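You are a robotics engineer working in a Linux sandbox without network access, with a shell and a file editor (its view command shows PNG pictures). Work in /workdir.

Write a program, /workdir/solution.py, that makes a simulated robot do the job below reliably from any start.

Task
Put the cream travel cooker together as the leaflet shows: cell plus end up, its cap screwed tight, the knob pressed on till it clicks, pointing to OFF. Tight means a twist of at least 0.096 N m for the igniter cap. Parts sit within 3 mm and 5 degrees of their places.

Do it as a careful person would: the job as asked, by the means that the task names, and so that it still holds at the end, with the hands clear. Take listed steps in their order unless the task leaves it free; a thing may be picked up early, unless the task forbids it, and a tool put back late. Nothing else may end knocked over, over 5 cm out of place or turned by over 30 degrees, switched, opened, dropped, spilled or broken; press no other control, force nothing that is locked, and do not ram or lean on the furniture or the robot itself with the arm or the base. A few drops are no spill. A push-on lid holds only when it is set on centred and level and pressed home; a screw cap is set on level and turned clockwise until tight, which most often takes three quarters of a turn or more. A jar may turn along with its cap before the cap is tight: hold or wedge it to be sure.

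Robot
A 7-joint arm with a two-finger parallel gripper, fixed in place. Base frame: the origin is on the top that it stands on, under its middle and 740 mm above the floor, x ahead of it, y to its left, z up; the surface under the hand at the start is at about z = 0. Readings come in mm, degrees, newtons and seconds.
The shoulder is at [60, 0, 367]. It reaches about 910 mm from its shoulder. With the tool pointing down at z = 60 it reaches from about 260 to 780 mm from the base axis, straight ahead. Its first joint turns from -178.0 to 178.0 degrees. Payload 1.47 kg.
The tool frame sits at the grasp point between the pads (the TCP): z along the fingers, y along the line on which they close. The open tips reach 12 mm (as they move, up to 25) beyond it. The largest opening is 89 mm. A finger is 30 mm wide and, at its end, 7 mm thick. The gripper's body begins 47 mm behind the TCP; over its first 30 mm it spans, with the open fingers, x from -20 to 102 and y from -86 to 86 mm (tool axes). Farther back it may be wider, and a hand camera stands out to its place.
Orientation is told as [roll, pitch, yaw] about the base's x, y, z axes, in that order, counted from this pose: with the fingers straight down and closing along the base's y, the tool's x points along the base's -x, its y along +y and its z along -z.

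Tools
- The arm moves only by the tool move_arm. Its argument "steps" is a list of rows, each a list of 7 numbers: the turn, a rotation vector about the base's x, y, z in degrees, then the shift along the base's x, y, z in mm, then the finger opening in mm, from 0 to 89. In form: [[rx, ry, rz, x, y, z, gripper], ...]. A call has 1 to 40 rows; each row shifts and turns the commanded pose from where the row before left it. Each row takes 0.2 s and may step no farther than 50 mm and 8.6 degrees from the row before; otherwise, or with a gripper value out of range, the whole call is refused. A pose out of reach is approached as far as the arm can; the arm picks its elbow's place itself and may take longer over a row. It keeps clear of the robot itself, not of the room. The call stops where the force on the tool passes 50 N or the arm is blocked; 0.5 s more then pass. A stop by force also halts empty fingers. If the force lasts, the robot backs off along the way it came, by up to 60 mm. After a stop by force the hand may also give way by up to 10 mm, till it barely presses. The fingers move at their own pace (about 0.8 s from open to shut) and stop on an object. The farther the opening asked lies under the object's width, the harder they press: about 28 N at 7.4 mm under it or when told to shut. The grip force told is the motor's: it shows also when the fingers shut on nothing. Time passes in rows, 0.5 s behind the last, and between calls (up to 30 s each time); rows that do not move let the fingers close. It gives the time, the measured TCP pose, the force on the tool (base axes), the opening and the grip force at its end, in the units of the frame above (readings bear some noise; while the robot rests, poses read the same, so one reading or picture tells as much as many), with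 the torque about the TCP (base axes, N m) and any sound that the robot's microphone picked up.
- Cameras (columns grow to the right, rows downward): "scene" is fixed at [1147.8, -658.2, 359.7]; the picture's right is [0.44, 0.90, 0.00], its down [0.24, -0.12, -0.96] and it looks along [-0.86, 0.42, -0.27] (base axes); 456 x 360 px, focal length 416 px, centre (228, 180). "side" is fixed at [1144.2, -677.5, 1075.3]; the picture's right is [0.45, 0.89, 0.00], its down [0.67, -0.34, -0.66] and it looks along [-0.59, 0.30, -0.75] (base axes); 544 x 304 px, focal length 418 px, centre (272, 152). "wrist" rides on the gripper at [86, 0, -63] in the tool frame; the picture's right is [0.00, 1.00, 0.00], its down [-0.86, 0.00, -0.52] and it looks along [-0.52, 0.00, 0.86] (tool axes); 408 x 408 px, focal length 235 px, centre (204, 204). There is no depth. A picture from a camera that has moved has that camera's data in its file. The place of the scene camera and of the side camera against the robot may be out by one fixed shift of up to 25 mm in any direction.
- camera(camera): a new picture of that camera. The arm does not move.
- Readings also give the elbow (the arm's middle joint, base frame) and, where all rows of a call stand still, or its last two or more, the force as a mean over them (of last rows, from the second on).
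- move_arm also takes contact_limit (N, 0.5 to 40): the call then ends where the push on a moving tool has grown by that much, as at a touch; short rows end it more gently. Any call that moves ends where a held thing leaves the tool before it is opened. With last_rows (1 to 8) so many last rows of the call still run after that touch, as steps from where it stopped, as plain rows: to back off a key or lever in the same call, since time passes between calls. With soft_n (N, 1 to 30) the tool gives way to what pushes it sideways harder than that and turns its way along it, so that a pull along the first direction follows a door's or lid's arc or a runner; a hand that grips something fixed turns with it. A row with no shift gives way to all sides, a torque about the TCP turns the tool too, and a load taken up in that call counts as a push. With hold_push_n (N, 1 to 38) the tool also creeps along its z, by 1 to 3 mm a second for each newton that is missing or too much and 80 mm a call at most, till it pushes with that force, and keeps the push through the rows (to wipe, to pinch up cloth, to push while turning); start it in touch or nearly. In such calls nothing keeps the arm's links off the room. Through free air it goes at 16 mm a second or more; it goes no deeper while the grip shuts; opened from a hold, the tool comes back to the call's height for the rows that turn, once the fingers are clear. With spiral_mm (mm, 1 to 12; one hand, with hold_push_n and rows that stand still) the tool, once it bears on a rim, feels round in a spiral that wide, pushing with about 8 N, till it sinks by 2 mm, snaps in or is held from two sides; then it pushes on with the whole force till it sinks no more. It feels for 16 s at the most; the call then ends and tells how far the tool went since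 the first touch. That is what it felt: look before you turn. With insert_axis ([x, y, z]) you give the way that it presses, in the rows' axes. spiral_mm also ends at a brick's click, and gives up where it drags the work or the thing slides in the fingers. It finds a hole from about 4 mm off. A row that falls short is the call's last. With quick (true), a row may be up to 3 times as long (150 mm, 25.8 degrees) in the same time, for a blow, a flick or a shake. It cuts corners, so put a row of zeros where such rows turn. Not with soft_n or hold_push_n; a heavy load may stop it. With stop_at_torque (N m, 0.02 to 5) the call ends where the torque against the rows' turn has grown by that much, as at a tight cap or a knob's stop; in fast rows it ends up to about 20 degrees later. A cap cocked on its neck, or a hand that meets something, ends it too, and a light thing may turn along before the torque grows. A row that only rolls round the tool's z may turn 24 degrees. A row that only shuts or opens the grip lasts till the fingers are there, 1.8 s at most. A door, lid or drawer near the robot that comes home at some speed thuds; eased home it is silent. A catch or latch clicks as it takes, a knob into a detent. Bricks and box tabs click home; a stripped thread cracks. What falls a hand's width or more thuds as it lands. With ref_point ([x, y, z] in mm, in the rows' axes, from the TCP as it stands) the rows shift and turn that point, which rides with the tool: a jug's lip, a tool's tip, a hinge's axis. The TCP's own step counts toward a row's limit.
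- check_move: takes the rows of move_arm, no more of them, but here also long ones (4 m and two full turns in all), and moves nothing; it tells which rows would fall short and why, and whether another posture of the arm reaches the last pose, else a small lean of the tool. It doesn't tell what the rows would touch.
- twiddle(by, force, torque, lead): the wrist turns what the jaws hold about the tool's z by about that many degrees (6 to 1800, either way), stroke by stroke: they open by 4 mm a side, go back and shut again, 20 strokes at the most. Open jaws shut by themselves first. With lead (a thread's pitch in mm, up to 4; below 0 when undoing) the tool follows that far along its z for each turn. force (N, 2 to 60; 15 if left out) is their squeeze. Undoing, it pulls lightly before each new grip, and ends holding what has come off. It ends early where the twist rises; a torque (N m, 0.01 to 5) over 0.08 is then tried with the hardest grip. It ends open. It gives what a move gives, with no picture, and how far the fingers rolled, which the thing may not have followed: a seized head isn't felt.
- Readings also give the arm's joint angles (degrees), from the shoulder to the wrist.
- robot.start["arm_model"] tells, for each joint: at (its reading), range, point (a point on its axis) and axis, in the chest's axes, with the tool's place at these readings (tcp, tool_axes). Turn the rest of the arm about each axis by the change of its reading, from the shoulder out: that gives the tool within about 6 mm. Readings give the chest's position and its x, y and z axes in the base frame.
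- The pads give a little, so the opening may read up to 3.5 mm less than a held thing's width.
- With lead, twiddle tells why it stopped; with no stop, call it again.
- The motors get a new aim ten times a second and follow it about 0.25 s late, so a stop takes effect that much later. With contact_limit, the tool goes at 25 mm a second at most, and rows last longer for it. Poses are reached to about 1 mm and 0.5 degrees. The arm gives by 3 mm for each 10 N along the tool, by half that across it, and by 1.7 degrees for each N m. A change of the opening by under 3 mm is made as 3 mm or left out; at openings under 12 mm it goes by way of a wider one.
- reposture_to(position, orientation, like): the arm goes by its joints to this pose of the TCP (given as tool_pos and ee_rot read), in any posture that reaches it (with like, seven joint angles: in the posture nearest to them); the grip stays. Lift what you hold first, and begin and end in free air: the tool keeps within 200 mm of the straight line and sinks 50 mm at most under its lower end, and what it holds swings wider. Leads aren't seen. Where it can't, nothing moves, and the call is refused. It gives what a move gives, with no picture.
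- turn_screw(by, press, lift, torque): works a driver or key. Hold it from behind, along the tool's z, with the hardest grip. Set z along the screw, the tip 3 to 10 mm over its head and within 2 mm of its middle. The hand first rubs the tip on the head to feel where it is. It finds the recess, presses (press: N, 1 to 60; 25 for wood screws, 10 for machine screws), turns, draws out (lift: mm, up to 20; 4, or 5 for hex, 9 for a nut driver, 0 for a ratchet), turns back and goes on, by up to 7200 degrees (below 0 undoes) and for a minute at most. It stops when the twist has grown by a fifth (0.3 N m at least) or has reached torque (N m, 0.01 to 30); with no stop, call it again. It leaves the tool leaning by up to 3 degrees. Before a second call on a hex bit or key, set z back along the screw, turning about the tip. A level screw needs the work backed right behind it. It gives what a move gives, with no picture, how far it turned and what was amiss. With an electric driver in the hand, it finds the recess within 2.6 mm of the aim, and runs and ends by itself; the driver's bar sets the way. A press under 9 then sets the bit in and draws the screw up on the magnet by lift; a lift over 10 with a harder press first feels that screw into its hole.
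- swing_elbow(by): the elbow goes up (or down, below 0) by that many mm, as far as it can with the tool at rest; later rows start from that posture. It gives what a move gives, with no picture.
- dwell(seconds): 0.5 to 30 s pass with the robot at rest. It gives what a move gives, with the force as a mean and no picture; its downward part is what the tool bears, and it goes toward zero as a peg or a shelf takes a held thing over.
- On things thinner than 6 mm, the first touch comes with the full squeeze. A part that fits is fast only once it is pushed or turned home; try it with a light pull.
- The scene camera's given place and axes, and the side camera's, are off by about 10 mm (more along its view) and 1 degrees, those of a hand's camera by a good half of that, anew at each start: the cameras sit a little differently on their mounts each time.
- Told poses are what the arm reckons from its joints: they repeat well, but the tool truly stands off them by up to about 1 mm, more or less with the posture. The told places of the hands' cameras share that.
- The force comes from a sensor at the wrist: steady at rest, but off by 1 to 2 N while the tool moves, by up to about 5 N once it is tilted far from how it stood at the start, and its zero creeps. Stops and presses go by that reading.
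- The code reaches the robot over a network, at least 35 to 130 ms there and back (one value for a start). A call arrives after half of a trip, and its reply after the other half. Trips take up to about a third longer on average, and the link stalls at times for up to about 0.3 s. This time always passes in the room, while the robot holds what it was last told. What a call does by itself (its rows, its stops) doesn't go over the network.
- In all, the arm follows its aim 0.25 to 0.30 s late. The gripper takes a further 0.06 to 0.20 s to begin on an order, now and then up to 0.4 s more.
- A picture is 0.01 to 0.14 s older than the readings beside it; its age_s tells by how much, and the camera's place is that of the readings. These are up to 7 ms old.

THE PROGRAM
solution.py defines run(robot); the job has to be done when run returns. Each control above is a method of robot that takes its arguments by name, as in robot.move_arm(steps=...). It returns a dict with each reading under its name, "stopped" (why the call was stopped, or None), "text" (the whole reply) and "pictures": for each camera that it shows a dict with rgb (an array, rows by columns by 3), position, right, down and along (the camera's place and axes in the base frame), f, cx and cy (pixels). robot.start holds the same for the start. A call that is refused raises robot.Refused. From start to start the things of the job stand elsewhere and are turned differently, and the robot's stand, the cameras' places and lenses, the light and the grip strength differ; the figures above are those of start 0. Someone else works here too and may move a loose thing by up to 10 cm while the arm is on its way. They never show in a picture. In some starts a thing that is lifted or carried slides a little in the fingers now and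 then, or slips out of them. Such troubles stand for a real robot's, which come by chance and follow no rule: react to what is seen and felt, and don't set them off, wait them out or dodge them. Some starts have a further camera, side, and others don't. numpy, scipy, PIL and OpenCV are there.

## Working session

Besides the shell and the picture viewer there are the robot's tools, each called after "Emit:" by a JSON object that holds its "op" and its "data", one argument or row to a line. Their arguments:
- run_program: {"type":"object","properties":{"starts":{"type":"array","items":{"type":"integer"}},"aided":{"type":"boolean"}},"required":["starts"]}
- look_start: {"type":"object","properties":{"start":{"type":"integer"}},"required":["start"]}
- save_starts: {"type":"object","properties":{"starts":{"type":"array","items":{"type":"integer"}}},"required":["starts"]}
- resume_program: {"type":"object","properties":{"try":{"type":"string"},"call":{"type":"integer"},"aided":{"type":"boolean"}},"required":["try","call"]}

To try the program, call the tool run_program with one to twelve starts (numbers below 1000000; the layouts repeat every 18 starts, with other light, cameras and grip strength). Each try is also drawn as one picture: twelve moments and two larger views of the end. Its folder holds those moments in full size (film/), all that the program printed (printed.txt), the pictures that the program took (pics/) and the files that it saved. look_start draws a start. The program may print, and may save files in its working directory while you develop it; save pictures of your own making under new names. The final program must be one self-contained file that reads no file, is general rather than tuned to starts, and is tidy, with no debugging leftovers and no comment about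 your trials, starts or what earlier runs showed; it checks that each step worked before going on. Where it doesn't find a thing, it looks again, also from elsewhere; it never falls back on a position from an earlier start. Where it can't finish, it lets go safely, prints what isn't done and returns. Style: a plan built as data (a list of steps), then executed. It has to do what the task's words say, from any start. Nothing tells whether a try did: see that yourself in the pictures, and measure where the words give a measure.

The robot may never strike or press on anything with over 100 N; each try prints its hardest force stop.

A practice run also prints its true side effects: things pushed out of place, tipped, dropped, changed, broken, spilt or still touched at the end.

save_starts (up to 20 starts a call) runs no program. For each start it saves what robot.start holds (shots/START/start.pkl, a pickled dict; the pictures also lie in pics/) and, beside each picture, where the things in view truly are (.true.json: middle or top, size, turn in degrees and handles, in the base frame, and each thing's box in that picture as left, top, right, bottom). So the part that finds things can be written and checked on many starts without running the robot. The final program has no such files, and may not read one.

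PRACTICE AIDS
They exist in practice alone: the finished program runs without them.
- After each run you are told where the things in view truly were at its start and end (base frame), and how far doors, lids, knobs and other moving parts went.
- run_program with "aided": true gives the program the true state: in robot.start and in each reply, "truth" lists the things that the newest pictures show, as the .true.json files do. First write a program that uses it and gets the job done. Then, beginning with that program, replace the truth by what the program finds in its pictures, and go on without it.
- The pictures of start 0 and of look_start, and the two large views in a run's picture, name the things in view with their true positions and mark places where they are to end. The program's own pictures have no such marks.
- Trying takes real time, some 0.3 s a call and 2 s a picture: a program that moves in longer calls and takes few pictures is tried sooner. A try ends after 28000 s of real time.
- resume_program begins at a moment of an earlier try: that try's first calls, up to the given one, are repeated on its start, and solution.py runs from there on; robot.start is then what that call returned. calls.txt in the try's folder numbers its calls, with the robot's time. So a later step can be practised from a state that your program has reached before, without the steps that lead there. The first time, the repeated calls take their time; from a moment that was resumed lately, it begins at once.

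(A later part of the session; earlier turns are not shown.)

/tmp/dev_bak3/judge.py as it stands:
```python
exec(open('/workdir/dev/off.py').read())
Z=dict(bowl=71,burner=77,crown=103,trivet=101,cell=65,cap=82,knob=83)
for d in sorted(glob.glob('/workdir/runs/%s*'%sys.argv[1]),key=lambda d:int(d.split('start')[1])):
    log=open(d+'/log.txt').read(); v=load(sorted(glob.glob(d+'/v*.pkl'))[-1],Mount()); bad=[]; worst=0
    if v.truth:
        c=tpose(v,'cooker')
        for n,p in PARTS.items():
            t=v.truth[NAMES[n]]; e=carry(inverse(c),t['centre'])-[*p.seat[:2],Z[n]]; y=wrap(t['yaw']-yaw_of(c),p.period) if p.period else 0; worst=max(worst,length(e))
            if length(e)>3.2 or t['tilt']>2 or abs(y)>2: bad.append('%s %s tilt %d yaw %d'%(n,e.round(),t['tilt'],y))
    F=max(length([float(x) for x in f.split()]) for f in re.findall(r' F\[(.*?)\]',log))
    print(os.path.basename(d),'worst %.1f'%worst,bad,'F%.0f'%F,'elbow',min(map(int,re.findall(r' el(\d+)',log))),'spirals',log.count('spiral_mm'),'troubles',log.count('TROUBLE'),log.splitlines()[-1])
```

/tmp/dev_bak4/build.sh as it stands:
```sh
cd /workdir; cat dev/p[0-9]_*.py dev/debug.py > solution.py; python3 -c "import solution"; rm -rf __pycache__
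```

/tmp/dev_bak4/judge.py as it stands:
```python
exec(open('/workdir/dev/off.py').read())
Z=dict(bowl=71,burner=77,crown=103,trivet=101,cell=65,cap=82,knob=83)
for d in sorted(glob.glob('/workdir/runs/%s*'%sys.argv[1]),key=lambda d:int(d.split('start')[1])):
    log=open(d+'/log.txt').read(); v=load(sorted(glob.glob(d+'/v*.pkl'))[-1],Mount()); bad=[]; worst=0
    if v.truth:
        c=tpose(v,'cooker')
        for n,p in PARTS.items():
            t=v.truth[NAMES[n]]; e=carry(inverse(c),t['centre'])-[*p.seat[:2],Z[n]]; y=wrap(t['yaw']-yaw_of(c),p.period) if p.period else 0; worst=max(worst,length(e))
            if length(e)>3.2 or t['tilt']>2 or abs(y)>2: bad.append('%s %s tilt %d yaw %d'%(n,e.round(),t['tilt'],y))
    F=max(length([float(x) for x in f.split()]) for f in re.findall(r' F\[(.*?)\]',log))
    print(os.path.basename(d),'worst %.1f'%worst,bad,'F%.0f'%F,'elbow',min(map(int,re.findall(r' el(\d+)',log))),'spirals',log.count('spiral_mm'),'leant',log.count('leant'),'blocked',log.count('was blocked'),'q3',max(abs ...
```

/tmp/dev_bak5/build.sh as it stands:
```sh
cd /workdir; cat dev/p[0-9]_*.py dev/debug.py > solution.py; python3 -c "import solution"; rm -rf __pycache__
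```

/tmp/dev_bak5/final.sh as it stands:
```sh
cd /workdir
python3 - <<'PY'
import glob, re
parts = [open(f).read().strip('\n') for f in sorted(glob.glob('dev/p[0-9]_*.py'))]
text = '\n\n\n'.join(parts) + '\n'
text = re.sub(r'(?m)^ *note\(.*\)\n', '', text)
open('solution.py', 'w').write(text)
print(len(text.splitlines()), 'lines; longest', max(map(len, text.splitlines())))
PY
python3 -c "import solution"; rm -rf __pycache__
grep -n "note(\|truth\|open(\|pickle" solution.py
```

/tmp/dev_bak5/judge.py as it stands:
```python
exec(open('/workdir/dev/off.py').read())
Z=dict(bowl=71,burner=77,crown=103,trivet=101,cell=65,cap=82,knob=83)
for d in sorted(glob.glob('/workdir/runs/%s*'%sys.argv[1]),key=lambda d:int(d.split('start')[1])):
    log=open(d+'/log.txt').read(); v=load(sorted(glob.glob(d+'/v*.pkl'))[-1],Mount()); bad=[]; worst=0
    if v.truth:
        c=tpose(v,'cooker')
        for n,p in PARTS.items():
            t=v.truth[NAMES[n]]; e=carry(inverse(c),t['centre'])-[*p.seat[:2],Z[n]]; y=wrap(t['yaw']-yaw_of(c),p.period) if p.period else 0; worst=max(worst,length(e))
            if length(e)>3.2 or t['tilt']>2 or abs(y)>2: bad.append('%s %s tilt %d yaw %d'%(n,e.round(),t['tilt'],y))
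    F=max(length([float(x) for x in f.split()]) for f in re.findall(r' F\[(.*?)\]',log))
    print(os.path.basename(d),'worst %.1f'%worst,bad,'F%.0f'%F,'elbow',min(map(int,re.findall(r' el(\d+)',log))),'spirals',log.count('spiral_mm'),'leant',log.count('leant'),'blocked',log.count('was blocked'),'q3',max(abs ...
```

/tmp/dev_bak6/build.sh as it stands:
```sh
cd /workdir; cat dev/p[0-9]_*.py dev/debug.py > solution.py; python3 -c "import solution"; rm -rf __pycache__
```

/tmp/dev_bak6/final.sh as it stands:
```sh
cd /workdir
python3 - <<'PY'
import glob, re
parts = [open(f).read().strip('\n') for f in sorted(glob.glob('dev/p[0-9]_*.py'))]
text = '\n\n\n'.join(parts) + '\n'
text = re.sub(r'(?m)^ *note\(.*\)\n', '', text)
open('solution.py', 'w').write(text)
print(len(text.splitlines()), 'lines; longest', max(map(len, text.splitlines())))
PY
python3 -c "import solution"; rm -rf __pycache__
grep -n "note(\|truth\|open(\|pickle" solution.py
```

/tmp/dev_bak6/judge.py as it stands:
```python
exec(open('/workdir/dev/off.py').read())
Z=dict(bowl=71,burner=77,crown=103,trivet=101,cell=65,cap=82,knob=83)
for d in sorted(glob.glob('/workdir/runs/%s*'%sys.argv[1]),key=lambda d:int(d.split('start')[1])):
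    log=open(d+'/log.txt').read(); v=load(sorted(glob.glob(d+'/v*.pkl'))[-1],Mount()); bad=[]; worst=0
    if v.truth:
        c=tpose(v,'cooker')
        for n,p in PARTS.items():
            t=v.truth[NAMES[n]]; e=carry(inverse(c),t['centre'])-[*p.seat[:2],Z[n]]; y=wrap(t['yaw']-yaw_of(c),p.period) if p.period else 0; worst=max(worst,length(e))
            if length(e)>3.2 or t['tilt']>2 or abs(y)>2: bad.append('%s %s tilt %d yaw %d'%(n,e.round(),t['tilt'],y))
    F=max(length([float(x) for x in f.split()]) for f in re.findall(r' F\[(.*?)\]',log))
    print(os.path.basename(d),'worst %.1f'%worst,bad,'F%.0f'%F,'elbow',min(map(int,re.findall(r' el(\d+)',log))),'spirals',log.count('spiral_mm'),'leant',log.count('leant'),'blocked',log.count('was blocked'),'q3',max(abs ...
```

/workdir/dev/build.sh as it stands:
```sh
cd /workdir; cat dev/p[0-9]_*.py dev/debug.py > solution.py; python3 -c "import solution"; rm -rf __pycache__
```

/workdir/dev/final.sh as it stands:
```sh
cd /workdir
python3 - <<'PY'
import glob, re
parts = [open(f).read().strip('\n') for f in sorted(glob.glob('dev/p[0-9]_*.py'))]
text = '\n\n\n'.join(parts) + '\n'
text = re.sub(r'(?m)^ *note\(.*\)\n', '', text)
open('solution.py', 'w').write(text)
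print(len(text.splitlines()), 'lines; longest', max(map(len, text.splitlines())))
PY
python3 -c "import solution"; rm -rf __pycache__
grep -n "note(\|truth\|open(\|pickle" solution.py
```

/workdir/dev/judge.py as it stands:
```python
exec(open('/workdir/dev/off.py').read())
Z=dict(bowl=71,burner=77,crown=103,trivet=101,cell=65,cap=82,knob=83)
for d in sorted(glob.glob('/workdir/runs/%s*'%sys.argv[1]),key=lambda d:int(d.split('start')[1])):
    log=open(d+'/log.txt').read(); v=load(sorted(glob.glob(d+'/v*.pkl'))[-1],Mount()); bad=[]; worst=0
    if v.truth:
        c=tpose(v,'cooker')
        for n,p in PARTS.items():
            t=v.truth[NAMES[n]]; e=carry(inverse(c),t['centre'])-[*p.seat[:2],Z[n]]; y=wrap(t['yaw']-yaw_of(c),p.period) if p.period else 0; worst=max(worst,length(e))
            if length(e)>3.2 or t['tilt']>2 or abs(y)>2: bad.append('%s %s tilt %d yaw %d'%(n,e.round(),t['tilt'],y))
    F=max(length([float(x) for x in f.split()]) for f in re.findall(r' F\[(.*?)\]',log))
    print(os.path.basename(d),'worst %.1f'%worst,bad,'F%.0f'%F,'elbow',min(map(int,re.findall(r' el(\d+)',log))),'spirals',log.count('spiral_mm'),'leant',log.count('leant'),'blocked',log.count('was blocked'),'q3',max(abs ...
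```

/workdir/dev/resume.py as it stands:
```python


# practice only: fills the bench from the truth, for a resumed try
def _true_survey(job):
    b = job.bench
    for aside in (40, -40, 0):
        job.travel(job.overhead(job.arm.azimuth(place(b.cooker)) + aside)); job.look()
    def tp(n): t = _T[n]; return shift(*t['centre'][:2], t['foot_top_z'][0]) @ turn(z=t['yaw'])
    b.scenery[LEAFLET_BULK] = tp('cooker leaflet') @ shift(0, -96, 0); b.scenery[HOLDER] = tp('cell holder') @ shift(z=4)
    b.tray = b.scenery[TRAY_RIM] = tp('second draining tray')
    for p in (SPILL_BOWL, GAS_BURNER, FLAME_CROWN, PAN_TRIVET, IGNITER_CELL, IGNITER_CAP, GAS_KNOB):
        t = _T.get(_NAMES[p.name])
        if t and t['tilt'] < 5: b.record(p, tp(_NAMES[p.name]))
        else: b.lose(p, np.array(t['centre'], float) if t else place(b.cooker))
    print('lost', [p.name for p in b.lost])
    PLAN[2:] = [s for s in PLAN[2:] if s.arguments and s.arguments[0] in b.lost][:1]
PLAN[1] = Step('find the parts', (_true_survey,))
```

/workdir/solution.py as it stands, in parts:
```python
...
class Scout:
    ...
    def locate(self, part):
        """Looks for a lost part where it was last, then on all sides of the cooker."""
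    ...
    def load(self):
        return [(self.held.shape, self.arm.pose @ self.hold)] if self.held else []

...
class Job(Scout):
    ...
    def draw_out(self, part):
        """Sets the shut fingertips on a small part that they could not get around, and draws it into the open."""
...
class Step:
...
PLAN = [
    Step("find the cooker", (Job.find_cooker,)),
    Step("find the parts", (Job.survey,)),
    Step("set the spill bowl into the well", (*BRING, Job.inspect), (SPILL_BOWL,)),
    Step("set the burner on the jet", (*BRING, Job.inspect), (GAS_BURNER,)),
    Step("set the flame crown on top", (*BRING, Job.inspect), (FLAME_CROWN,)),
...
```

Emit:
{"op": "resume_program", "data": {
  "try": "025_start69",
  "call": 289,
  "aided": true
}}

```text
start 69: the program ran to its end; ended at 1108 s after 189 calls; force stops 0; side effects: none; picture: runs/029_start69/film.png
truly, at the start (base frame, mm): cream travel cooker middle [389.0, -287.0, 42.0], turned -83.0 degrees; steel spill bowl middle [267.0, -33.0, 21.0], turned 91.0 degrees; grey burner middle [231.0, 97.0, 27.0], turned -1.0 degrees; brass flame crown middle [328.0, 80.0, 14.0], turned 91.0 degrees; black trivet middle [302.0, -599.0, 35.0], turned 102.0 degrees; igniter cell middle [391.0, -68.0, 33.0], turned 91.0 degrees; igniter cap middle [379.0, 7.0, 16.0], turned -115.0 degrees; red gas knob middle [396.0, 75.0, 15.0], turned 141.0 degrees; cooker leaflet middle [3.0, -363.0, 133.0], turned 88.0 degrees; first draining tray middle [302.0, -599.0, 6.0], turned 90.0 degrees; cell holder middle [391.0, -68.0, 15.0], turned 91.0 degrees
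truly, at the end (base frame, mm): cream travel cooker middle [389.0, -287.0, 42.0], turned -83.0 degrees; steel spill bowl middle [375.0, -255.0, 71.0], turned 144.0 degrees; grey burner middle [375.0, -256.0, 77.0], turned 14.0 degrees; brass flame crown middle [375.0, -257.0, 103.0], turned 97.0 degrees; black trivet middle [375.0, -256.0, 101.0], turned 97.0 degrees; igniter cell middle [444.0, -377.0, 65.0], turned 57.0 degrees; igniter cap middle [444.0, -377.0, 82.0], turned 56.0 degrees; red gas knob middle [396.0, 75.0, 15.0], turned 141.0 degrees; first draining tray middle [302.0, -599.0, 6.0], turned 90.0 degrees; cell holder middle [396.0, -58.0, 15.0], turned 93.0 degrees; second draining tray middle [315.0, 8.0, 6.0], turned 91.0 degrees; cooker leaflet middle [3.0, -363.0, 133.0], turned 88.0 degrees
find the cooker: the views of the cooker do not agree
lost ['cap']
The cooker is put together.
```

```bash
cd /workdir && python3 - <<'E'
import pickle,glob
last=None
for f in sorted(glob.glob('runs/028_start67/v*.pkl')):
    t=pickle.load(open(f,'rb'))['truth'].get('cell holder')
    if t and t['centre']!=last: print(f,t['centre']); last=t['centre']
E
grep -n "TROUBLE\|grasp\|draw \|real\| pic" runs/028_start67/log.txt | cut -c1-120 | sed -n 14,48p; sh dev/build.sh; cat dev/drops.py >> solution.py
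```

```text
runs/028_start67/v005.pkl [387.0, -172.0, 15.0]
49:42 pic
52:45 pic
57:48 pic
60:51 pic
63:54 pic
71:   # grasp [297.5 -252.3 36.4] yaw 78.1 zax [-25.7 -23.2] 56.26 96.77 35.88 20.00 90.00
74:57 pic
76:   # grasp [297.2 -252.4 36.4] yaw 77.3 zax [-26.1 -23.1] 57.99 95.94 36.11 20.00 90.00
79:60 pic
83:63 pic
87:65 pic
91:67 pic
97:71 pic
107:79 pic
114:86 pic
117:89 pic
124:   # grasp [273.1 -49.6 42.6] yaw -151.1 zax [-31.2 -16.6] 2.95 -154.63 36.22 36.00 0.00
129:94 pic
131:   # grasp [273.0 -49.5 42.6] yaw -151.1 zax [-31.2 -16.6] 2.95 -154.65 36.22 36.00 0.00
134:97 pic
138:100 pic
141:102 pic
145:104 pic
150:107 pic
160:115 pic
164:119 pic
167:122 pic
174:   # == set the burner on the jet pick
175:   # grasp [259.6 -154.0 48.6] yaw -38.5 zax [0.2 0.0] 2.44 -0.67 0.18 0.00 0.00
178:125 pic
180:   # grasp [259.3 -153.4 48.6] yaw -38.5 zax [0.2 0.0] 2.50 -0.74 0.18 0.00 0.00
183:128 pic
187:131 pic
190:133 pic
194:135 pic
```

Emit:
{"op": "run_program", "data": {
  "starts": [66,76,77,78,79,80,81,82],
  "aided": true
}}

```text
start 66: the program ran to its end; ended at 657 s after 333 calls; force stops 0; side effects: none; picture: runs/030_start66/film.png
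truly, at the start (base frame, mm): cream travel cooker middle [327.0, -378.0, 42.0], turned 93.0 degrees; steel spill bowl middle [277.0, -135.0, 21.0], turned 88.0 degrees; grey burner middle [258.0, -19.0, 27.0], turned 88.0 degrees; brass flame crown middle [343.0, -25.0, 14.0], turned 88.0 degrees; black trivet middle [375.0, -697.0, 35.0], turned 107.0 degrees; igniter cell middle [398.0, -176.0, 33.0], turned 88.0 degrees; igniter cap middle [400.0, -110.0, 16.0], turned 88.0 degrees; red gas knob middle [411.0, -34.0, 15.0], turned 138.0 degrees; cooker leaflet middle [9.0, -379.0, 133.0], turned 72.0 degrees
truly, at the end (base frame, mm): cream travel cooker middle [327.0, -378.0, 42.0], turned 93.0 degrees; steel spill bowl middle [340.0, -409.0, 71.0], turned 110.0 degrees; grey burner middle [339.0, -410.0, 77.0], turned 34.0 degrees; brass flame crown middle [340.0, -411.0, 103.0], turned 142.0 degrees; black trivet middle [340.0, -411.0, 101.0], turned -177.0 degrees; igniter cell middle [279.0, -283.0, 65.0], turned 43.0 degrees; igniter cap middle [278.0, -284.0, 82.0], turned 63.0 degrees; red gas knob middle [391.0, -279.0, 83.0], turned 93.0 degrees; cell holder middle [398.0, -176.0, 15.0], turned 88.0 degrees; cooker leaflet middle [9.0, -379.0, 133.0], turned 72.0 degrees; first draining tray middle [375.0, -697.0, 6.0], turned 95.0 degrees; second draining tray middle [326.0, -96.0, 6.0], turned 88.0 degrees
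practice drops {'crown': 0.81, 'burner': 0.16}
set the burner on the jet: PRACTICE DROP
set the flame crown on top: PRACTICE DROP
The cooker is put together.

start 76: the program ran to its end; ended at 708 s after 345 calls; force stops 0; side effects: none; picture: runs/030_start76/film.png
truly, at the start (base frame, mm): cream travel cooker middle [568.0, -104.0, 42.0], turned 141.0 degrees; steel spill bowl middle [355.0, 24.0, 21.0], turned 138.0 degrees; grey burner middle [243.0, 103.0, 27.0], turned 158.0 degrees; brass flame crown middle [314.0, 146.0, 14.0], turned 138.0 degrees; black trivet middle [806.0, -319.0, 35.0], turned 130.0 degrees; igniter cell middle [465.0, 89.0, 33.0], turned 138.0 degrees; igniter cap middle [446.0, 149.0, 16.0], turned -85.0 degrees; red gas knob middle [386.0, 121.0, 15.0], turned 51.0 degrees; cooker leaflet middle [364.0, -341.0, 133.0], turned 131.0 degrees
truly, at the end (base frame, mm): cream travel cooker middle [568.0, -104.0, 42.0], turned 141.0 degrees; steel spill bowl middle [600.0, -116.0, 71.0], turned 118.0 degrees; grey burner middle [601.0, -117.0, 77.0], turned 109.0 degrees; brass flame crown middle [602.0, -117.0, 103.0], turned 143.0 degrees; black trivet middle [601.0, -117.0, 101.0], turned 141.0 degrees; igniter cell middle [466.0, -78.0, 65.0], turned 111.0 degrees; igniter cap middle [466.0, -78.0, 82.0], turned -134.0 degrees; red gas knob middle [537.0, 10.0, 83.0], turned 141.0 degrees; cell holder middle [465.0, 89.0, 15.0], turned 138.0 degrees; cooker leaflet middle [364.0, -341.0, 133.0], turned 131.0 degrees; first draining tray middle [807.0, -319.0, 6.0], turned 118.0 degrees; second draining tray middle [357.0, 86.0, 6.0], turned 138.0 degrees
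practice drops {'bowl': 0.23, 'burner': 0.52}
set the spill bowl into the well: PRACTICE DROP
set the burner on the jet: PRACTICE DROP
screw the cap on tight: the cap has moved
The cooker is put together.

start 77: the program ran to its end; ended at 869 s after 399 calls; force stops 0; side effects: none; picture: runs/030_start77/film.png
truly, at the start (base frame, mm): cream travel cooker middle [580.0, -105.0, 42.0], turned 130.0 degrees; steel spill bowl middle [326.0, 3.0, 21.0], turned 134.0 degrees; grey burner middle [230.0, 70.0, 27.0], turned 134.0 degrees; brass flame crown middle [293.0, 127.0, 14.0], turned 134.0 degrees; black trivet middle [775.0, -363.0, 35.0], turned 158.0 degrees; igniter cell middle [440.0, 62.0, 33.0], turned 134.0 degrees; igniter cap middle [406.0, 130.0, 16.0], turned -61.0 degrees; red gas knob middle [346.0, 170.0, 15.0], turned -176.0 degrees; cooker leaflet middle [329.0, -280.0, 133.0], turned 134.0 degrees; cell holder middle [440.0, 62.0, 15.0], turned 134.0 degrees; second draining tray middle [332.0, 65.0, 6.0], turned 134.0 degrees
truly, at the end (base frame, mm): cream travel cooker middle [580.0, -105.0, 42.0], turned 130.0 degrees; steel spill bowl middle [610.0, -124.0, 71.0], turned 147.0 degrees; grey burner middle [610.0, -124.0, 77.0], turned 22.0 degrees; brass flame crown middle [610.0, -124.0, 103.0], turned 129.0 degrees; black trivet middle [611.0, -124.0, 101.0], turned -141.0 degrees; igniter cell middle [485.0, -59.0, 65.0], turned 117.0 degrees; igniter cap middle [485.0, -59.0, 82.0], turned -110.0 degrees; red gas knob middle [572.0, 13.0, 83.0], turned 131.0 degrees; cell holder middle [440.0, 62.0, 15.0], turned 134.0 degrees; cooker leaflet middle [329.0, -280.0, 133.0], turned 134.0 degrees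; first draining tray middle [775.0, -363.0, 6.0], turned 146.0 degrees; second draining tray middle [332.0, 65.0, 6.0], turned 134.0 degrees
practice drops {'burner': 0.91, 'trivet': 0.42}
set the burner on the jet: PRACTICE DROP
set the trivet on the deck: PRACTICE DROP
press the knob on, pointing to OFF: the cooker had to be found anew
The cooker is put together.

start 78: the program ran to its end; ended at 836 s after 385 calls; force stops 0; side effects: none; picture: runs/030_start78/film.png
truly, at the start (base frame, mm): cream travel cooker middle [311.0, -275.0, 42.0], turned 88.0 degrees; steel spill bowl middle [266.0, -26.0, 21.0], turned 86.0 degrees; grey burner middle [253.0, 91.0, 27.0], turned 86.0 degrees; brass flame crown middle [334.0, 96.0, 14.0], turned -103.0 degrees; black trivet middle [322.0, -605.0, 35.0], turned 102.0 degrees; igniter cell middle [386.0, -72.0, 33.0], turned 86.0 degrees; igniter cap middle [412.0, 10.0, 16.0], turned 15.0 degrees; red gas knob middle [424.0, 95.0, 15.0], turned 157.0 degrees; cooker leaflet middle [28.0, -394.0, 133.0], turned 86.0 degrees; first draining tray middle [322.0, -605.0, 6.0], turned 90.0 degrees; cell holder middle [386.0, -72.0, 15.0], turned 86.0 degrees
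truly, at the end (base frame, mm): cream travel cooker middle [311.0, -275.0, 42.0], turned 88.0 degrees; steel spill bowl middle [320.0, -309.0, 71.0], turned -89.0 degrees; grey burner middle [321.0, -309.0, 77.0], turned 125.0 degrees; brass flame crown middle [321.0, -309.0, 103.0], turned 128.0 degrees; black trivet middle [322.0, -310.0, 101.0], turned 88.0 degrees; igniter cell middle [272.0, -178.0, 65.0], turned 34.0 degrees; igniter cap middle [271.0, -177.0, 82.0], turned -14.0 degrees; red gas knob middle [384.0, -182.0, 83.0], turned 87.0 degrees; cell holder middle [399.0, -51.0, 15.0], turned 73.0 degrees; cooker leaflet middle [28.0, -394.0, 133.0], turned 86.0 degrees; first draining tray middle [322.0, -605.0, 6.0], turned 90.0 degrees; second draining tray middle [317.0, 11.0, 6.0], turned 86.0 degrees
set the spill bowl into the well: the bowl has moved
practice drops {'burner': 0.92, 'bowl': 0.54}
set the spill bowl into the well: PRACTICE DROP
set the burner on the jet: PRACTICE DROP
The cooker is put together.

start 79: the program ran to its end; ended at 858 s after 390 calls; force stops 0; side effects: none; picture: runs/030_start79/film.png
truly, at the start (base frame, mm): cream travel cooker middle [328.0, -419.0, 42.0], turned 91.0 degrees; steel spill bowl middle [279.0, -180.0, 21.0], turned 94.0 degrees; grey burner middle [249.0, -67.0, 27.0], turned 94.0 degrees; brass flame crown middle [334.0, -64.0, 14.0], turned 94.0 degrees; black trivet middle [298.0, -728.0, 35.0], turned 118.0 degrees; igniter cell middle [404.0, -209.0, 33.0], turned 94.0 degrees; igniter cap middle [406.0, -136.0, 16.0], turned -7.0 degrees; red gas knob middle [405.0, -43.0, 15.0], turned -124.0 degrees; cooker leaflet middle [1.0, -546.0, 133.0], turned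 82.0 degrees; cell holder middle [404.0, -209.0, 15.0], turned 94.0 degrees; second draining tray middle [324.0, -137.0, 6.0], turned 94.0 degrees
truly, at the end (base frame, mm): cream travel cooker middle [328.0, -419.0, 42.0], turned 91.0 degrees; steel spill bowl middle [340.0, -451.0, 71.0], turned 65.0 degrees; grey burner middle [340.0, -452.0, 77.0], turned 57.0 degrees; brass flame crown middle [341.0, -452.0, 103.0], turned 110.0 degrees; black trivet middle [341.0, -453.0, 101.0], turned 91.0 degrees; igniter cell middle [282.0, -324.0, 65.0], turned 88.0 degrees; igniter cap middle [282.0, -324.0, 82.0], turned -61.0 degrees; red gas knob middle [395.0, -321.0, 83.0], turned 92.0 degrees; cell holder middle [404.0, -209.0, 15.0], turned 94.0 degrees; first draining tray middle [298.0, -729.0, 6.0], turned 106.0 degrees; cooker leaflet middle [1.0, -546.0, 133.0], turned 82.0 degrees; second draining tray middle [324.0, -137.0, 6.0], turned 94.0 degrees
practice drops {'burner': 0.61, 'trivet': 0.28}
set the burner on the jet: PRACTICE DROP
set the trivet on the deck: PRACTICE DROP
press the knob on, pointing to OFF: the knob has moved
The cooker is put together.

start 80: the program ran to its end; ended at 756 s after 360 calls; force stops 0; side effects: none; picture: runs/030_start80/film.png
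truly, at the start (base frame, mm): cream travel cooker middle [600.0, -46.0, 42.0], turned -135.0 degrees; steel spill bowl middle [348.0, 9.0, 21.0], turned 134.0 degrees; grey burner middle [234.0, 92.0, 27.0], turned 45.0 degrees; brass flame crown middle [316.0, 134.0, 14.0], turned 134.0 degrees; black trivet middle [749.0, -346.0, 35.0], turned 136.0 degrees; igniter cell middle [463.0, 66.0, 33.0], turned 134.0 degrees; igniter cap middle [417.0, 114.0, 16.0], turned 134.0 degrees; red gas knob middle [370.0, 175.0, 15.0], turned -176.0 degrees; cell holder middle [463.0, 66.0, 15.0], turned 134.0 degrees; second draining tray middle [355.0, 71.0, 6.0], turned 134.0 degrees
truly, at the end (base frame, mm): cream travel cooker middle [600.0, -46.0, 42.0], turned -135.0 degrees; steel spill bowl middle [616.0, -16.0, 71.0], turned 116.0 degrees; grey burner middle [616.0, -15.0, 77.0], turned 5.0 degrees; brass flame crown middle [616.0, -15.0, 103.0], turned -176.0 degrees; black trivet middle [615.0, -15.0, 101.0], turned -135.0 degrees; igniter cell middle [563.0, -145.0, 65.0], turned 118.0 degrees; igniter cap middle [562.0, -145.0, 82.0], turned 105.0 degrees; red gas knob middle [483.0, -65.0, 83.0], turned -135.0 degrees; cell holder middle [463.0, 66.0, 15.0], turned 134.0 degrees; second draining tray middle [355.0, 71.0, 6.0], turned 134.0 degrees; first draining tray middle [749.0, -346.0, 6.0], turned 124.0 degrees
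practice drops {'crown': 0.83, 'burner': 0.94}
set the burner on the jet: PRACTICE DROP
set the flame crown on top: PRACTICE DROP
set the flame crown on top: the crown did not come up with the hand
The cooker is put together.

start 81: the program ran to its end; ended at 680 s after 332 calls; force stops 0; side effects: none; picture: runs/030_start81/film.png
truly, at the start (base frame, mm): cream travel cooker middle [328.0, -422.0, 42.0], turned 176.0 degrees; steel spill bowl middle [237.0, -176.0, 21.0], turned 92.0 degrees; grey burner middle [211.0, -61.0, 27.0], turned 92.0 degrees; brass flame crown middle [296.0, -62.0, 14.0], turned 92.0 degrees; black trivet middle [320.0, -732.0, 35.0], turned 98.0 degrees; igniter cell middle [361.0, -209.0, 33.0], turned 92.0 degrees; igniter cap middle [334.0, -123.0, 16.0], turned 10.0 degrees; red gas knob middle [381.0, -64.0, 15.0], turned 119.0 degrees; cooker leaflet middle [17.0, -385.0, 133.0], turned 88.0 degrees; cell holder middle [361.0, -209.0, 15.0], turned 92.0 degrees
truly, at the end (base frame, mm): cream travel cooker middle [328.0, -422.0, 42.0], turned 176.0 degrees; steel spill bowl middle [362.0, -412.0, 71.0], turned 119.0 degrees; grey burner middle [363.0, -413.0, 77.0], turned 56.0 degrees; brass flame crown middle [362.0, -414.0, 103.0], turned 76.0 degrees; black trivet middle [362.0, -413.0, 101.0], turned 86.0 degrees; igniter cell middle [230.0, -459.0, 65.0], turned 78.0 degrees; igniter cap middle [230.0, -459.0, 82.0], turned -38.0 degrees; red gas knob middle [237.0, -347.0, 83.0], turned 176.0 degrees; cell holder middle [361.0, -209.0, 15.0], turned 92.0 degrees; cooker leaflet middle [17.0, -385.0, 133.0], turned 88.0 degrees; first draining tray middle [320.0, -733.0, 6.0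], turned 86.0 degrees; second draining tray middle [284.0, -134.0, 6.0], turned 92.0 degrees
practice drops {'burner': 0.15, 'crown': 0.15}
set the burner on the jet: PRACTICE DROP
set the flame crown on top: PRACTICE DROP
The cooker is put together.

start 82: the program ran to its end; ended at 939 s after 424 calls; force stops 0; side effects: none; picture: runs/030_start82/film.png
truly, at the start (base frame, mm): cream travel cooker middle [324.0, -397.0, 42.0], turned 94.0 degrees; steel spill bowl middle [273.0, -155.0, 21.0], turned 91.0 degrees; grey burner middle [225.0, -38.0, 27.0], turned 91.0 degrees; brass flame crown middle [334.0, -42.0, 14.0], turned 91.0 degrees; black trivet middle [302.0, -698.0, 35.0], turned 108.0 degrees; igniter cell middle [397.0, -190.0, 33.0], turned 91.0 degrees; igniter cap middle [418.0, -111.0, 16.0], turned -138.0 degrees; red gas knob middle [416.0, -41.0, 15.0], turned 96.0 degrees; cooker leaflet middle [3.0, -350.0, 133.0], turned 76.0 degrees
truly, at the end (base frame, mm): cream travel cooker middle [324.0, -396.0, 42.0], turned 94.0 degrees; steel spill bowl middle [336.0, -429.0, 71.0], turned -13.0 degrees; grey burner middle [337.0, -429.0, 77.0], turned -94.0 degrees; brass flame crown middle [337.0, -430.0, 103.0], turned 115.0 degrees; black trivet middle [338.0, -429.0, 101.0], turned 94.0 degrees; igniter cap middle [273.0, -303.0, 82.0], turned 167.0 degrees; red gas knob middle [386.0, -296.0, 83.0], turned 95.0 degrees; cell holder middle [399.0, -190.0, 15.0], turned 91.0 degrees; first draining tray middle [301.0, -699.0, 6.0], turned 96.0 degrees; cooker leaflet middle [3.0, -350.0, 133.0], turned 76.0 degrees; second draining tray middle [320.0, -114.0, 6.0], turned 91.0 degrees
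set the spill bowl into the well: the fingers met something on their way around the bowl
practice drops {'burner': 0.81, 'bowl': 0.2}
set the spill bowl into the well: PRACTICE DROP
set the burner on the jet: PRACTICE DROP
set the trivet on the deck: the trivet did not come up with the hand
The cooker is put together.
```

```bash
cd /workdir; python3 dev/judge.py 030 | cut -c1-250; grep -n -B14 "TROUBLE the fingers met" runs/030_start82/log.txt | cut -c1-230; grep -n "# cell\|# seated\|# proud" runs/030_start82/log.txt | tail -22 | cut -c1-200
```

```text
030_start66 worst 1.7 [] F23 elbow 434 spirals 0 leant 0 blocked 0 q3 48 troubles 2 real 1347 s, cpu 243 s
030_start76 worst 1.6 [] F26 elbow 399 spirals 1 leant 0 blocked 0 q3 40 troubles 3 real 1492 s, cpu 288 s
030_start77 worst 1.6 [] F21 elbow 428 spirals 1 leant 0 blocked 0 q3 62 troubles 3 real 1993 s, cpu 502 s
030_start78 worst 2.0 [] F20 elbow 515 spirals 0 leant 0 blocked 0 q3 43 troubles 3 real 1924 s, cpu 512 s
030_start79 worst 1.9 [] F26 elbow 434 spirals 1 leant 0 blocked 0 q3 46 troubles 3 real 1965 s, cpu 534 s
030_start80 worst 1.2 [] F31 elbow 430 spirals 1 leant 0 blocked 0 q3 33 troubles 3 real 1593 s, cpu 325 s
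030_start81 worst 1.4 [] F24 elbow 434 spirals 2 leant 0 blocked 0 q3 47 troubles 2 real 1417 s, cpu 249 s
030_start82 worst 1.9 [] F24 elbow 435 spirals 2 leant 0 blocked 0 q3 50 troubles 4 real 2041 s, cpu 579 s
59-   # grasp [312.4 -112.8 42.6] yaw -45.0 zax [-0.0 0.0] 0.06 -20.92 0.00 0.00 0.00
60-39 t101 7x[-9 10 65 -102] g89  -> [312.2 -112.9 137.7] [0.2 -0.1 135.0] F[0.0 0.2 0.1] T[-0.02 0.00 0.00] gap 88.9/0 q [18 168 15 -13] el664 
61-40 t102 repostu  -> [312.5 -113.1 137.7] [0.2 -0.1 135.0] F[0.2 0.2 0.3] T[-0.02 0.03 0.00] gap 88.9/0 q [0 168 21 -12] el665 
62-41 t103 3x[0 0 0 0] g89  -> [312.5 -113.0 137.6] [0.2 -0.1 135.0] F[0.0 0.2 0.3] T[-0.01 0.01 0.01] gap 88.9/0 q [0 168 21 -12] el665 
63-42 t104 3x[-0 -0 0 -0] g89  -> [312.5 -113.0 137.6] [0.2 -0.1 135.0] F[0.1 0.1 0.3] T[0.00 0.02 0.00] gap 88.9/0 q [0 168 21 -12] el665 
64-43 pic
65-   # bowl [270.9 -154.2 4.0] yaw -0.0 zax [-0.0 -0.0] 0.75   ERR [-2.1 0.8 0.0] yaw -91.0 true tilt 0
66-   # grasp [312.6 -112.5 42.6] yaw -45.0 zax [0.0 0.0] 0.06 -21.01 0.00 0.00 0.00
67-44 t106 4x[-0 0 1 -45] g89  -> [311.7 -112.2 92.9] [-0.4 0.2 135.0] F[-0.1 0.2 0.4] T[0.00 -0.01 0.01] gap 88.9/0 q [-0 168 19 0] el660 
68-45 t108 3x[-0 0 -0 -0] g89  -> [313.2 -111.9 93.1] [-0.4 0.2 135.0] F[-0.2 0.3 0.1] T[-0.03 -0.01 -0.01] gap 88.9/0 q [0 168 20 1] el660 
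69-46 pic
70-   # bowl [271.2 -154.2 4.0] yaw 0.0 zax [-0.0 -0.0] 0.74   ERR [-1.8 0.8 0.0] yaw -91.0 true tilt 0
71-47 t110 3x[0 0 0 0] g22  -> [312.8 -112.4 93.0] [-0.2 0.3 135.0] F[-0.2 -0.1 0.1] T[0.02 -0.03 0.00] gap 22.4/0 q [-0 168 21 1] el660 
72-48 t113 19x[-0 0 -0 -50] g22 {'contact_limit': 5} -> [313.3 -112.7 63.0] [-0.1 -0.2 135.0] F[-0.1 0.1 0.7] T[-0.02 -0.02 0.00] gap 22.4/0 q [0 166 20 10] el647 !! stopped in row 12: TOUCH
73:   # TROUBLE the fingers met something on their way around the bowl
498:   # proud [335.1 -428.1 69.8] yaw -176.5 zax [0.3 0.3] -0.69
507:   # seated [-0.3 -0.1 -0.6] yaw -0.1 zax [0.0 -0.6] 0.78
518:   # cell [396.6 -190.2 8.0] yaw 0.0 zax [-0.0 -0.0] 0.58   ERR [-1.4 -0.2 -0.0] yaw -89.0 true tilt 0
523:   # cell [396.7 -189.9 8.0] yaw 0.0 zax [-0.0 -0.0] 0.59   ERR [-1.3 0.1 0.0] yaw -89.0 true tilt 0
527:   # cell [396.5 -190.1 8.0] yaw 0.0 zax [-0.0 -0.0] 0.65   ERR [-1.5 -0.1 0.0] yaw -89.0 true tilt 0
531:   # cell [396.9 -189.8 8.0] yaw 0.0 zax [-0.0 -0.0]    ERR [-1.1 1.2 0.0] yaw -89.0 true tilt 1
535:   # cell [395.5 -189.4 42.8] yaw 0.0 zax [0.6 -0.4]    ERR [-2.2 0.4 -0.2] yaw -87.0 true tilt 0
542:   # cell [270.9 -303.1 112.2] yaw -26.2 zax [0.1 -0.2]    ERR [-2.1 0.8 0.2] yaw -87.2 true tilt 1
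547:   # cell [271.5 -302.6 85.0] yaw -26.1 zax [-0.3 0.3]    ERR [-2.7 1.6 -1.0] yaw -87.1 true tilt 1
551:   # proud [271.3 -303.1 76.0] yaw -26.6 zax [0.2 0.1] 29.12
554:   # proud [270.9 -302.6 46.4] yaw -26.3 zax [-1.7 0.4] -0.48
563:   # seated [0.1 0.0 0.7] yaw -0.0 zax [-0.9 -0.9] 0.70
564:   # cell [271.6 -302.8 40.7] yaw 93.6 zax [1.0 -0.8] 0.70   ERR [-2.0 0.8 0.7] yaw 31.6 true tilt 0
608:   # proud [271.5 -303.4 74.6] yaw -56.3 zax [0.0 0.2] 0.54
622:   # seated [-0.4 -0.2 4.5] yaw -0.0 zax [0.5 0.4] 0.76
631:   # seated [-0.3 0.2 0.3] yaw 0.0 zax [0.2 -0.6] 0.78
676:   # proud [384.4 -294.7 82.4] yaw 93.7 zax [-0.3 0.0] 9.40
679:   # proud [384.1 -295.6 73.8] yaw 93.8 zax [-0.5 0.2] 0.80
694:   # seated [0.1 0.5 0.4] yaw -0.3 zax [0.1 0.3] 0.68
698:   # seated [0.2 0.0 0.6] yaw -1.6 zax [0.0 0.3] 0.70
718:   # seated [-0.2 0.2 -0.4] yaw 0.9 zax [0.1 0.4] 0.69
725:   # seated [-0.2 0.6 -1.0] yaw 0.6 zax [-0.2 0.1] 0.66
```

View /workdir/runs/030_start82/film.png

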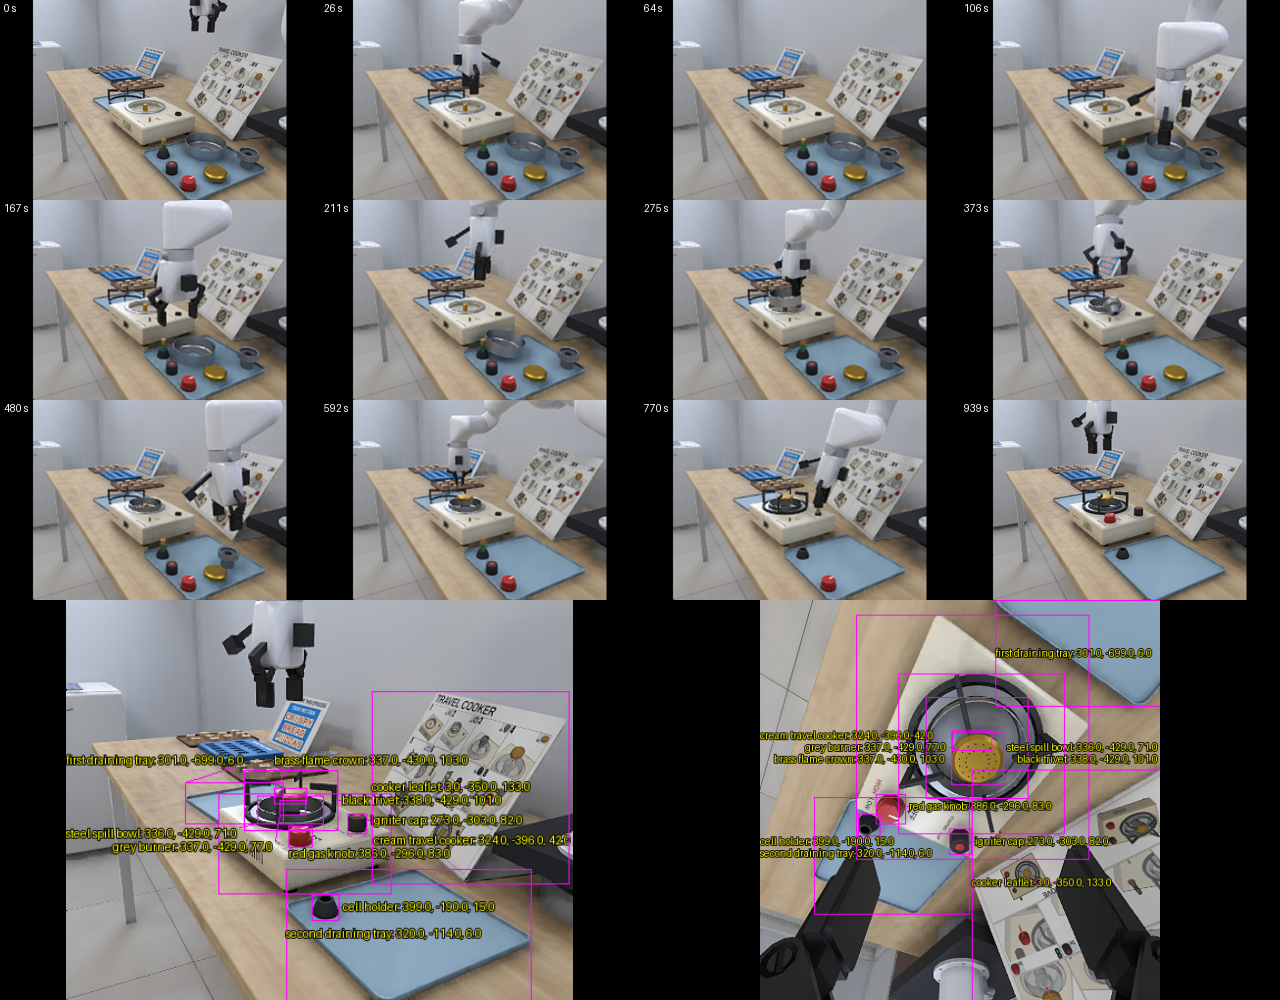

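```bash
cd /workdir && grep -n -B4 "TROUBLE.*did not come up" runs/030_start8[02]/log.txt | cut -c1-330; grep -n "# bowl" runs/030_start82/log.txt | head -5 | cut -c1-200; sh dev/build.sh; cat dev/resume.py >> solution.py; cat >> solution.py <<'E'
def _drag_test(job):
    for p in list(job.bench.lost):
        job.locate(p); job.balked = [np.eye(4)] * 2; job.draw_out(p)
    PLAN[2:] = []
PLAN[1] = Step('find the parts', (_true_survey, _drag_test))
E
```

```text
runs/030_start80/log.txt-292-172 pic
runs/030_start80/log.txt-293-   # hold [-0.1 1.2 23.0] yaw -179.9 zax [-0.3 -0.1] 
runs/030_start80/log.txt-294-   # crown [555.4 37.8 75.2] yaw 135.0 zax [-10.8 11.0]    ERR [-1.4 -0.3 -0.2] yaw -10.0 true tilt 15
runs/030_start80/log.txt-295-173 t378 10x[0 0 0 35] g0 {'contact_limit': 9} -> [552.2 43.4 131.3] [-0.1 15.3 134.8] F[-0.1 0.2 0.2] T[-0.02 -0.04 0.00] gap 31.2/2 q [-10 131 75 20] el624 !! stopped in row 8: the held thing left the tool; the commanded pose is now the measured one
runs/030_start80/log.txt:296:   # TROUBLE the crown did not come up with the hand
--
runs/030_start82/log.txt-430-250 pic
runs/030_start82/log.txt-431-   # hold [-1.5 -60.9 69.1] yaw -136.6 zax [-0.2 0.2] 
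runs/030_start82/log.txt-432-   # trivet [299.7 -697.1 4.0] yaw 19.7 zax [-0.0 -0.0]    ERR [-1.3 0.9 0.0] yaw 1.7 true tilt 0
runs/030_start82/log.txt-433-251 t589 10x[0 0 0 35] g0 {'contact_limit': 9} -> [245.3 -671.3 107.9] [0.2 0.0 63.0] F[0.3 0.3 0.0] T[-0.04 0.03 0.00] gap 0.0/23 q [-2 57 42 63] el455 !! stopped in row 10: the held thing left the tool; the commanded pose is now the measured one
runs/030_start82/log.txt:434:   # TROUBLE the trivet did not come up with the hand
44:   # bowl [270.7 -154.6 4.0] yaw -0.0 zax [0.0 -0.0] 0.71   ERR [-2.3 0.4 -0.0] yaw -91.0 true tilt 0
65:   # bowl [270.9 -154.2 4.0] yaw -0.0 zax [-0.0 -0.0] 0.75   ERR [-2.1 0.8 0.0] yaw -91.0 true tilt 0
70:   # bowl [271.2 -154.2 4.0] yaw 0.0 zax [-0.0 -0.0] 0.74   ERR [-1.8 0.8 0.0] yaw -91.0 true tilt 0
93:   # bowl [316.6 -148.9 4.4] yaw -43.7 zax [1.2 -1.2] 0.77 tilt 1.72 0.73 0.85 0.70   ERR [-2.1 0.8 0.3] yaw -134.7 true tilt 0
101:   # bowl [316.7 -148.6 4.4] yaw -45.3 zax [1.2 -1.2] 0.81   ERR [-1.9 1.1 0.3] yaw -136.3 true tilt 0
```

Emit:
{"op": "resume_program", "data": {
  "try": "025_start73",
  "call": 88,
  "aided": true
}}

```text
start 73: the program ran to its end; ended at 331 s after 62 calls; force stops 0; side effects: none; picture: runs/031_start73/film.png
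truly, at the start (base frame, mm): cream travel cooker middle [581.0, -112.0, 42.0], turned 35.0 degrees; steel spill bowl middle [366.0, 17.0, 21.0], turned 145.0 degrees; grey burner middle [259.0, 66.0, 27.0], turned 145.0 degrees; brass flame crown middle [311.0, 133.0, 14.0], turned 145.0 degrees; black trivet middle [801.0, -305.0, 35.0], turned 157.0 degrees; igniter cell middle [468.0, 96.0, 33.0], turned 145.0 degrees; igniter cap middle [414.0, 134.0, 16.0], turned 145.0 degrees; red gas knob middle [379.0, 181.0, 15.0], turned -40.0 degrees; cell holder middle [468.0, 96.0, 15.0], turned 145.0 degrees; second draining tray middle [361.0, 80.0, 6.0], turned 145.0 degrees
truly, at the end (base frame, mm): cream travel cooker middle [581.0, -112.0, 42.0], turned 35.0 degrees; steel spill bowl middle [561.0, -139.0, 71.0], turned 119.0 degrees; grey burner middle [521.0, 17.0, 23.0], turned -171.0 degrees; brass flame crown middle [311.0, 133.0, 14.0], turned 145.0 degrees; black trivet middle [801.0, -305.0, 35.0], turned 157.0 degrees; igniter cell middle [468.0, 96.0, 33.0], turned 145.0 degrees; igniter cap middle [414.0, 134.0, 16.0], turned 145.0 degrees; red gas knob middle [379.0, 181.0, 15.0], turned -40.0 degrees; cell holder middle [468.0, 96.0, 15.0], turned 145.0 degrees; second draining tray middle [361.0, 80.0, 6.0], turned 145.0 degrees
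lost ['burner']
The cooker is put together.
```

```bash
cd /workdir; grep -n -B2 -A8 "# draw" runs/031_start73/log.txt | cut -c1-330; grep -n "# burner" runs/031_start73/log.txt | cut -c1-200
```

```text
58-   # seated [0.8 0.2 -0.7] yaw -0.0 zax [-1.8 -1.1] 0.11
59-   # burner [513.6 -10.3 15.3] yaw 43.9 zax [42.9 41.0] 0.56 tilt 71.06 0.55 0.56 0.54   ERR [-0.8 -1.2 -0.2] yaw 140.9 true tilt 71
60:   # draw [536.4 11.7 79.2] yaw -0.0 zax [0.0 0.0] 0.00 7.76 28.98 0.00
61-48 t299 3x[0 0 0 0] g0  -> [570.4 6.7 234.7] [0.0 0.0 -179.4] F[0.2 -0.7 0.1] T[0.09 0.01 -0.01] gap 0.0/18 q [0 116 0 14] el639 
62-49 t301 7x[-1 -34 5 -121] g0  -> [535.7 11.7 114.5] [0.0 -0.1 -179.9] F[-0.2 -0.5 -0.1] T[0.08 -0.05 0.00] gap 0.0/18 q [0 127 2 22] el618 
63-50 t302 3x[-0 0 -0 -0] g0  -> [535.8 11.7 114.6] [0.0 -0.1 -179.9] F[-0.2 -0.5 -0.2] T[0.07 -0.05 0.00] gap 0.0/18 q [0 127 2 22] el618 
64-51 t308 29x[-0 0 -0 -40] g0 {'contact_limit': 4} -> [536.4 11.9 80.7] [0.0 -0.1 -179.9] F[0.2 -0.4 -0.1] T[0.06 0.01 0.00] gap 0.0/18 q [0 127 2 28] el602 !! stopped in row 25: TOUCH
65-52 t312 19x[0 8 29 0] g0 {'hold_push_n': 8} -> [547.1 40.0 79.9] [0.1 0.5 -179.8] F[0.1 -0.5 7.9] T[0.06 -0.10 0.02] gap 0.0/18 q [0 124 5 29] el598 
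66-53 t314 9x[0 0 0 60] g0  -> [544.0 39.9 135.2] [-0.1 -0.1 -179.9] F[-0.1 0.0 0.1] T[0.00 -0.04 0.00] gap 0.0/18 q [1 125 5 21] el622 
67-54 t318 14x[85 4 41 100] g89  -> [548.1 80.9 234.7] [0.2 -0.2 -95.1] F[-0.4 -0.3 -0.1] T[0.04 -0.08 0.00] gap 88.8/0 q [14 120 -72 11] el644 
68-55 t319 3x[-0 -0 -0 0] g89  -> [546.6 80.1 234.7] [-0.1 0.5 -95.2] F[0.0 -0.4 0.0] T[0.06 -0.01 0.00] gap 88.8/0 q [14 120 -73 11] el645 
59:   # burner [513.6 -10.3 15.3] yaw 43.9 zax [42.9 41.0] 0.56 tilt 71.06 0.55 0.56 0.54   ERR [-0.8 -1.2 -0.2] yaw 140.9 true tilt 71
80:   # burner [506.2 -1.5 15.5] yaw 49.2 zax [38.3 45.8] 0.51 tilt 71.36 0.52 0.43 0.54   ERR [-0.5 -2.0 -0.1] yaw -139.8 true tilt 71
```

```bash
cd /workdir; cp -r dev /tmp/dev_bak7; sh dev/final.sh; python3 - <<'E'
import ast,re,collections
src=open('/workdir/solution.py').read(); t=ast.parse(src)
names=set()
for n in ast.walk(t):
    if isinstance(n,(ast.FunctionDef,ast.ClassDef)): names.add(n.name)
    if isinstance(n,ast.Name) and isinstance(n.ctx,ast.Store) and n.id.isupper(): names.add(n.id)
    if isinstance(n,ast.Attribute) and isinstance(n.ctx,ast.Store): names.add(n.attr)
    if isinstance(n,(ast.Import,ast.ImportFrom)): names|={a.asname or a.name for a in n.names}
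c=collections.Counter(re.findall(r'\w+',src))
print('used once:',[n for n in names if c[n]<2])
for f in ast.walk(t):
    if isinstance(f,ast.FunctionDef):
        st={n.id for n in ast.walk(f) if isinstance(n,ast.Name) and isinstance(n.ctx,ast.Store)}|{a.arg for a in f.args.args}
        ld={n.id for n in ast.walk(f) if isinstance(n,ast.Name) and isinstance(n.ctx,ast.Load)}
        u={x for x in st-ld if not x.startswith('_') and x!='self'}
        if u: print(f.name,u)
E
grep -n -i "practice\|PRACTICE\|trial\|start [0-9]\|run [0-9]" solution.py; grep -n "print(" solution.py
```

```text
1689 lines; longest 120
used once: []
1674:            print(f"{step.title}: {trouble}")
1687:            print("Not done:", "; ".join(left.title for left in PLAN[index:]))
1689:    print("The cooker is put together.")
```

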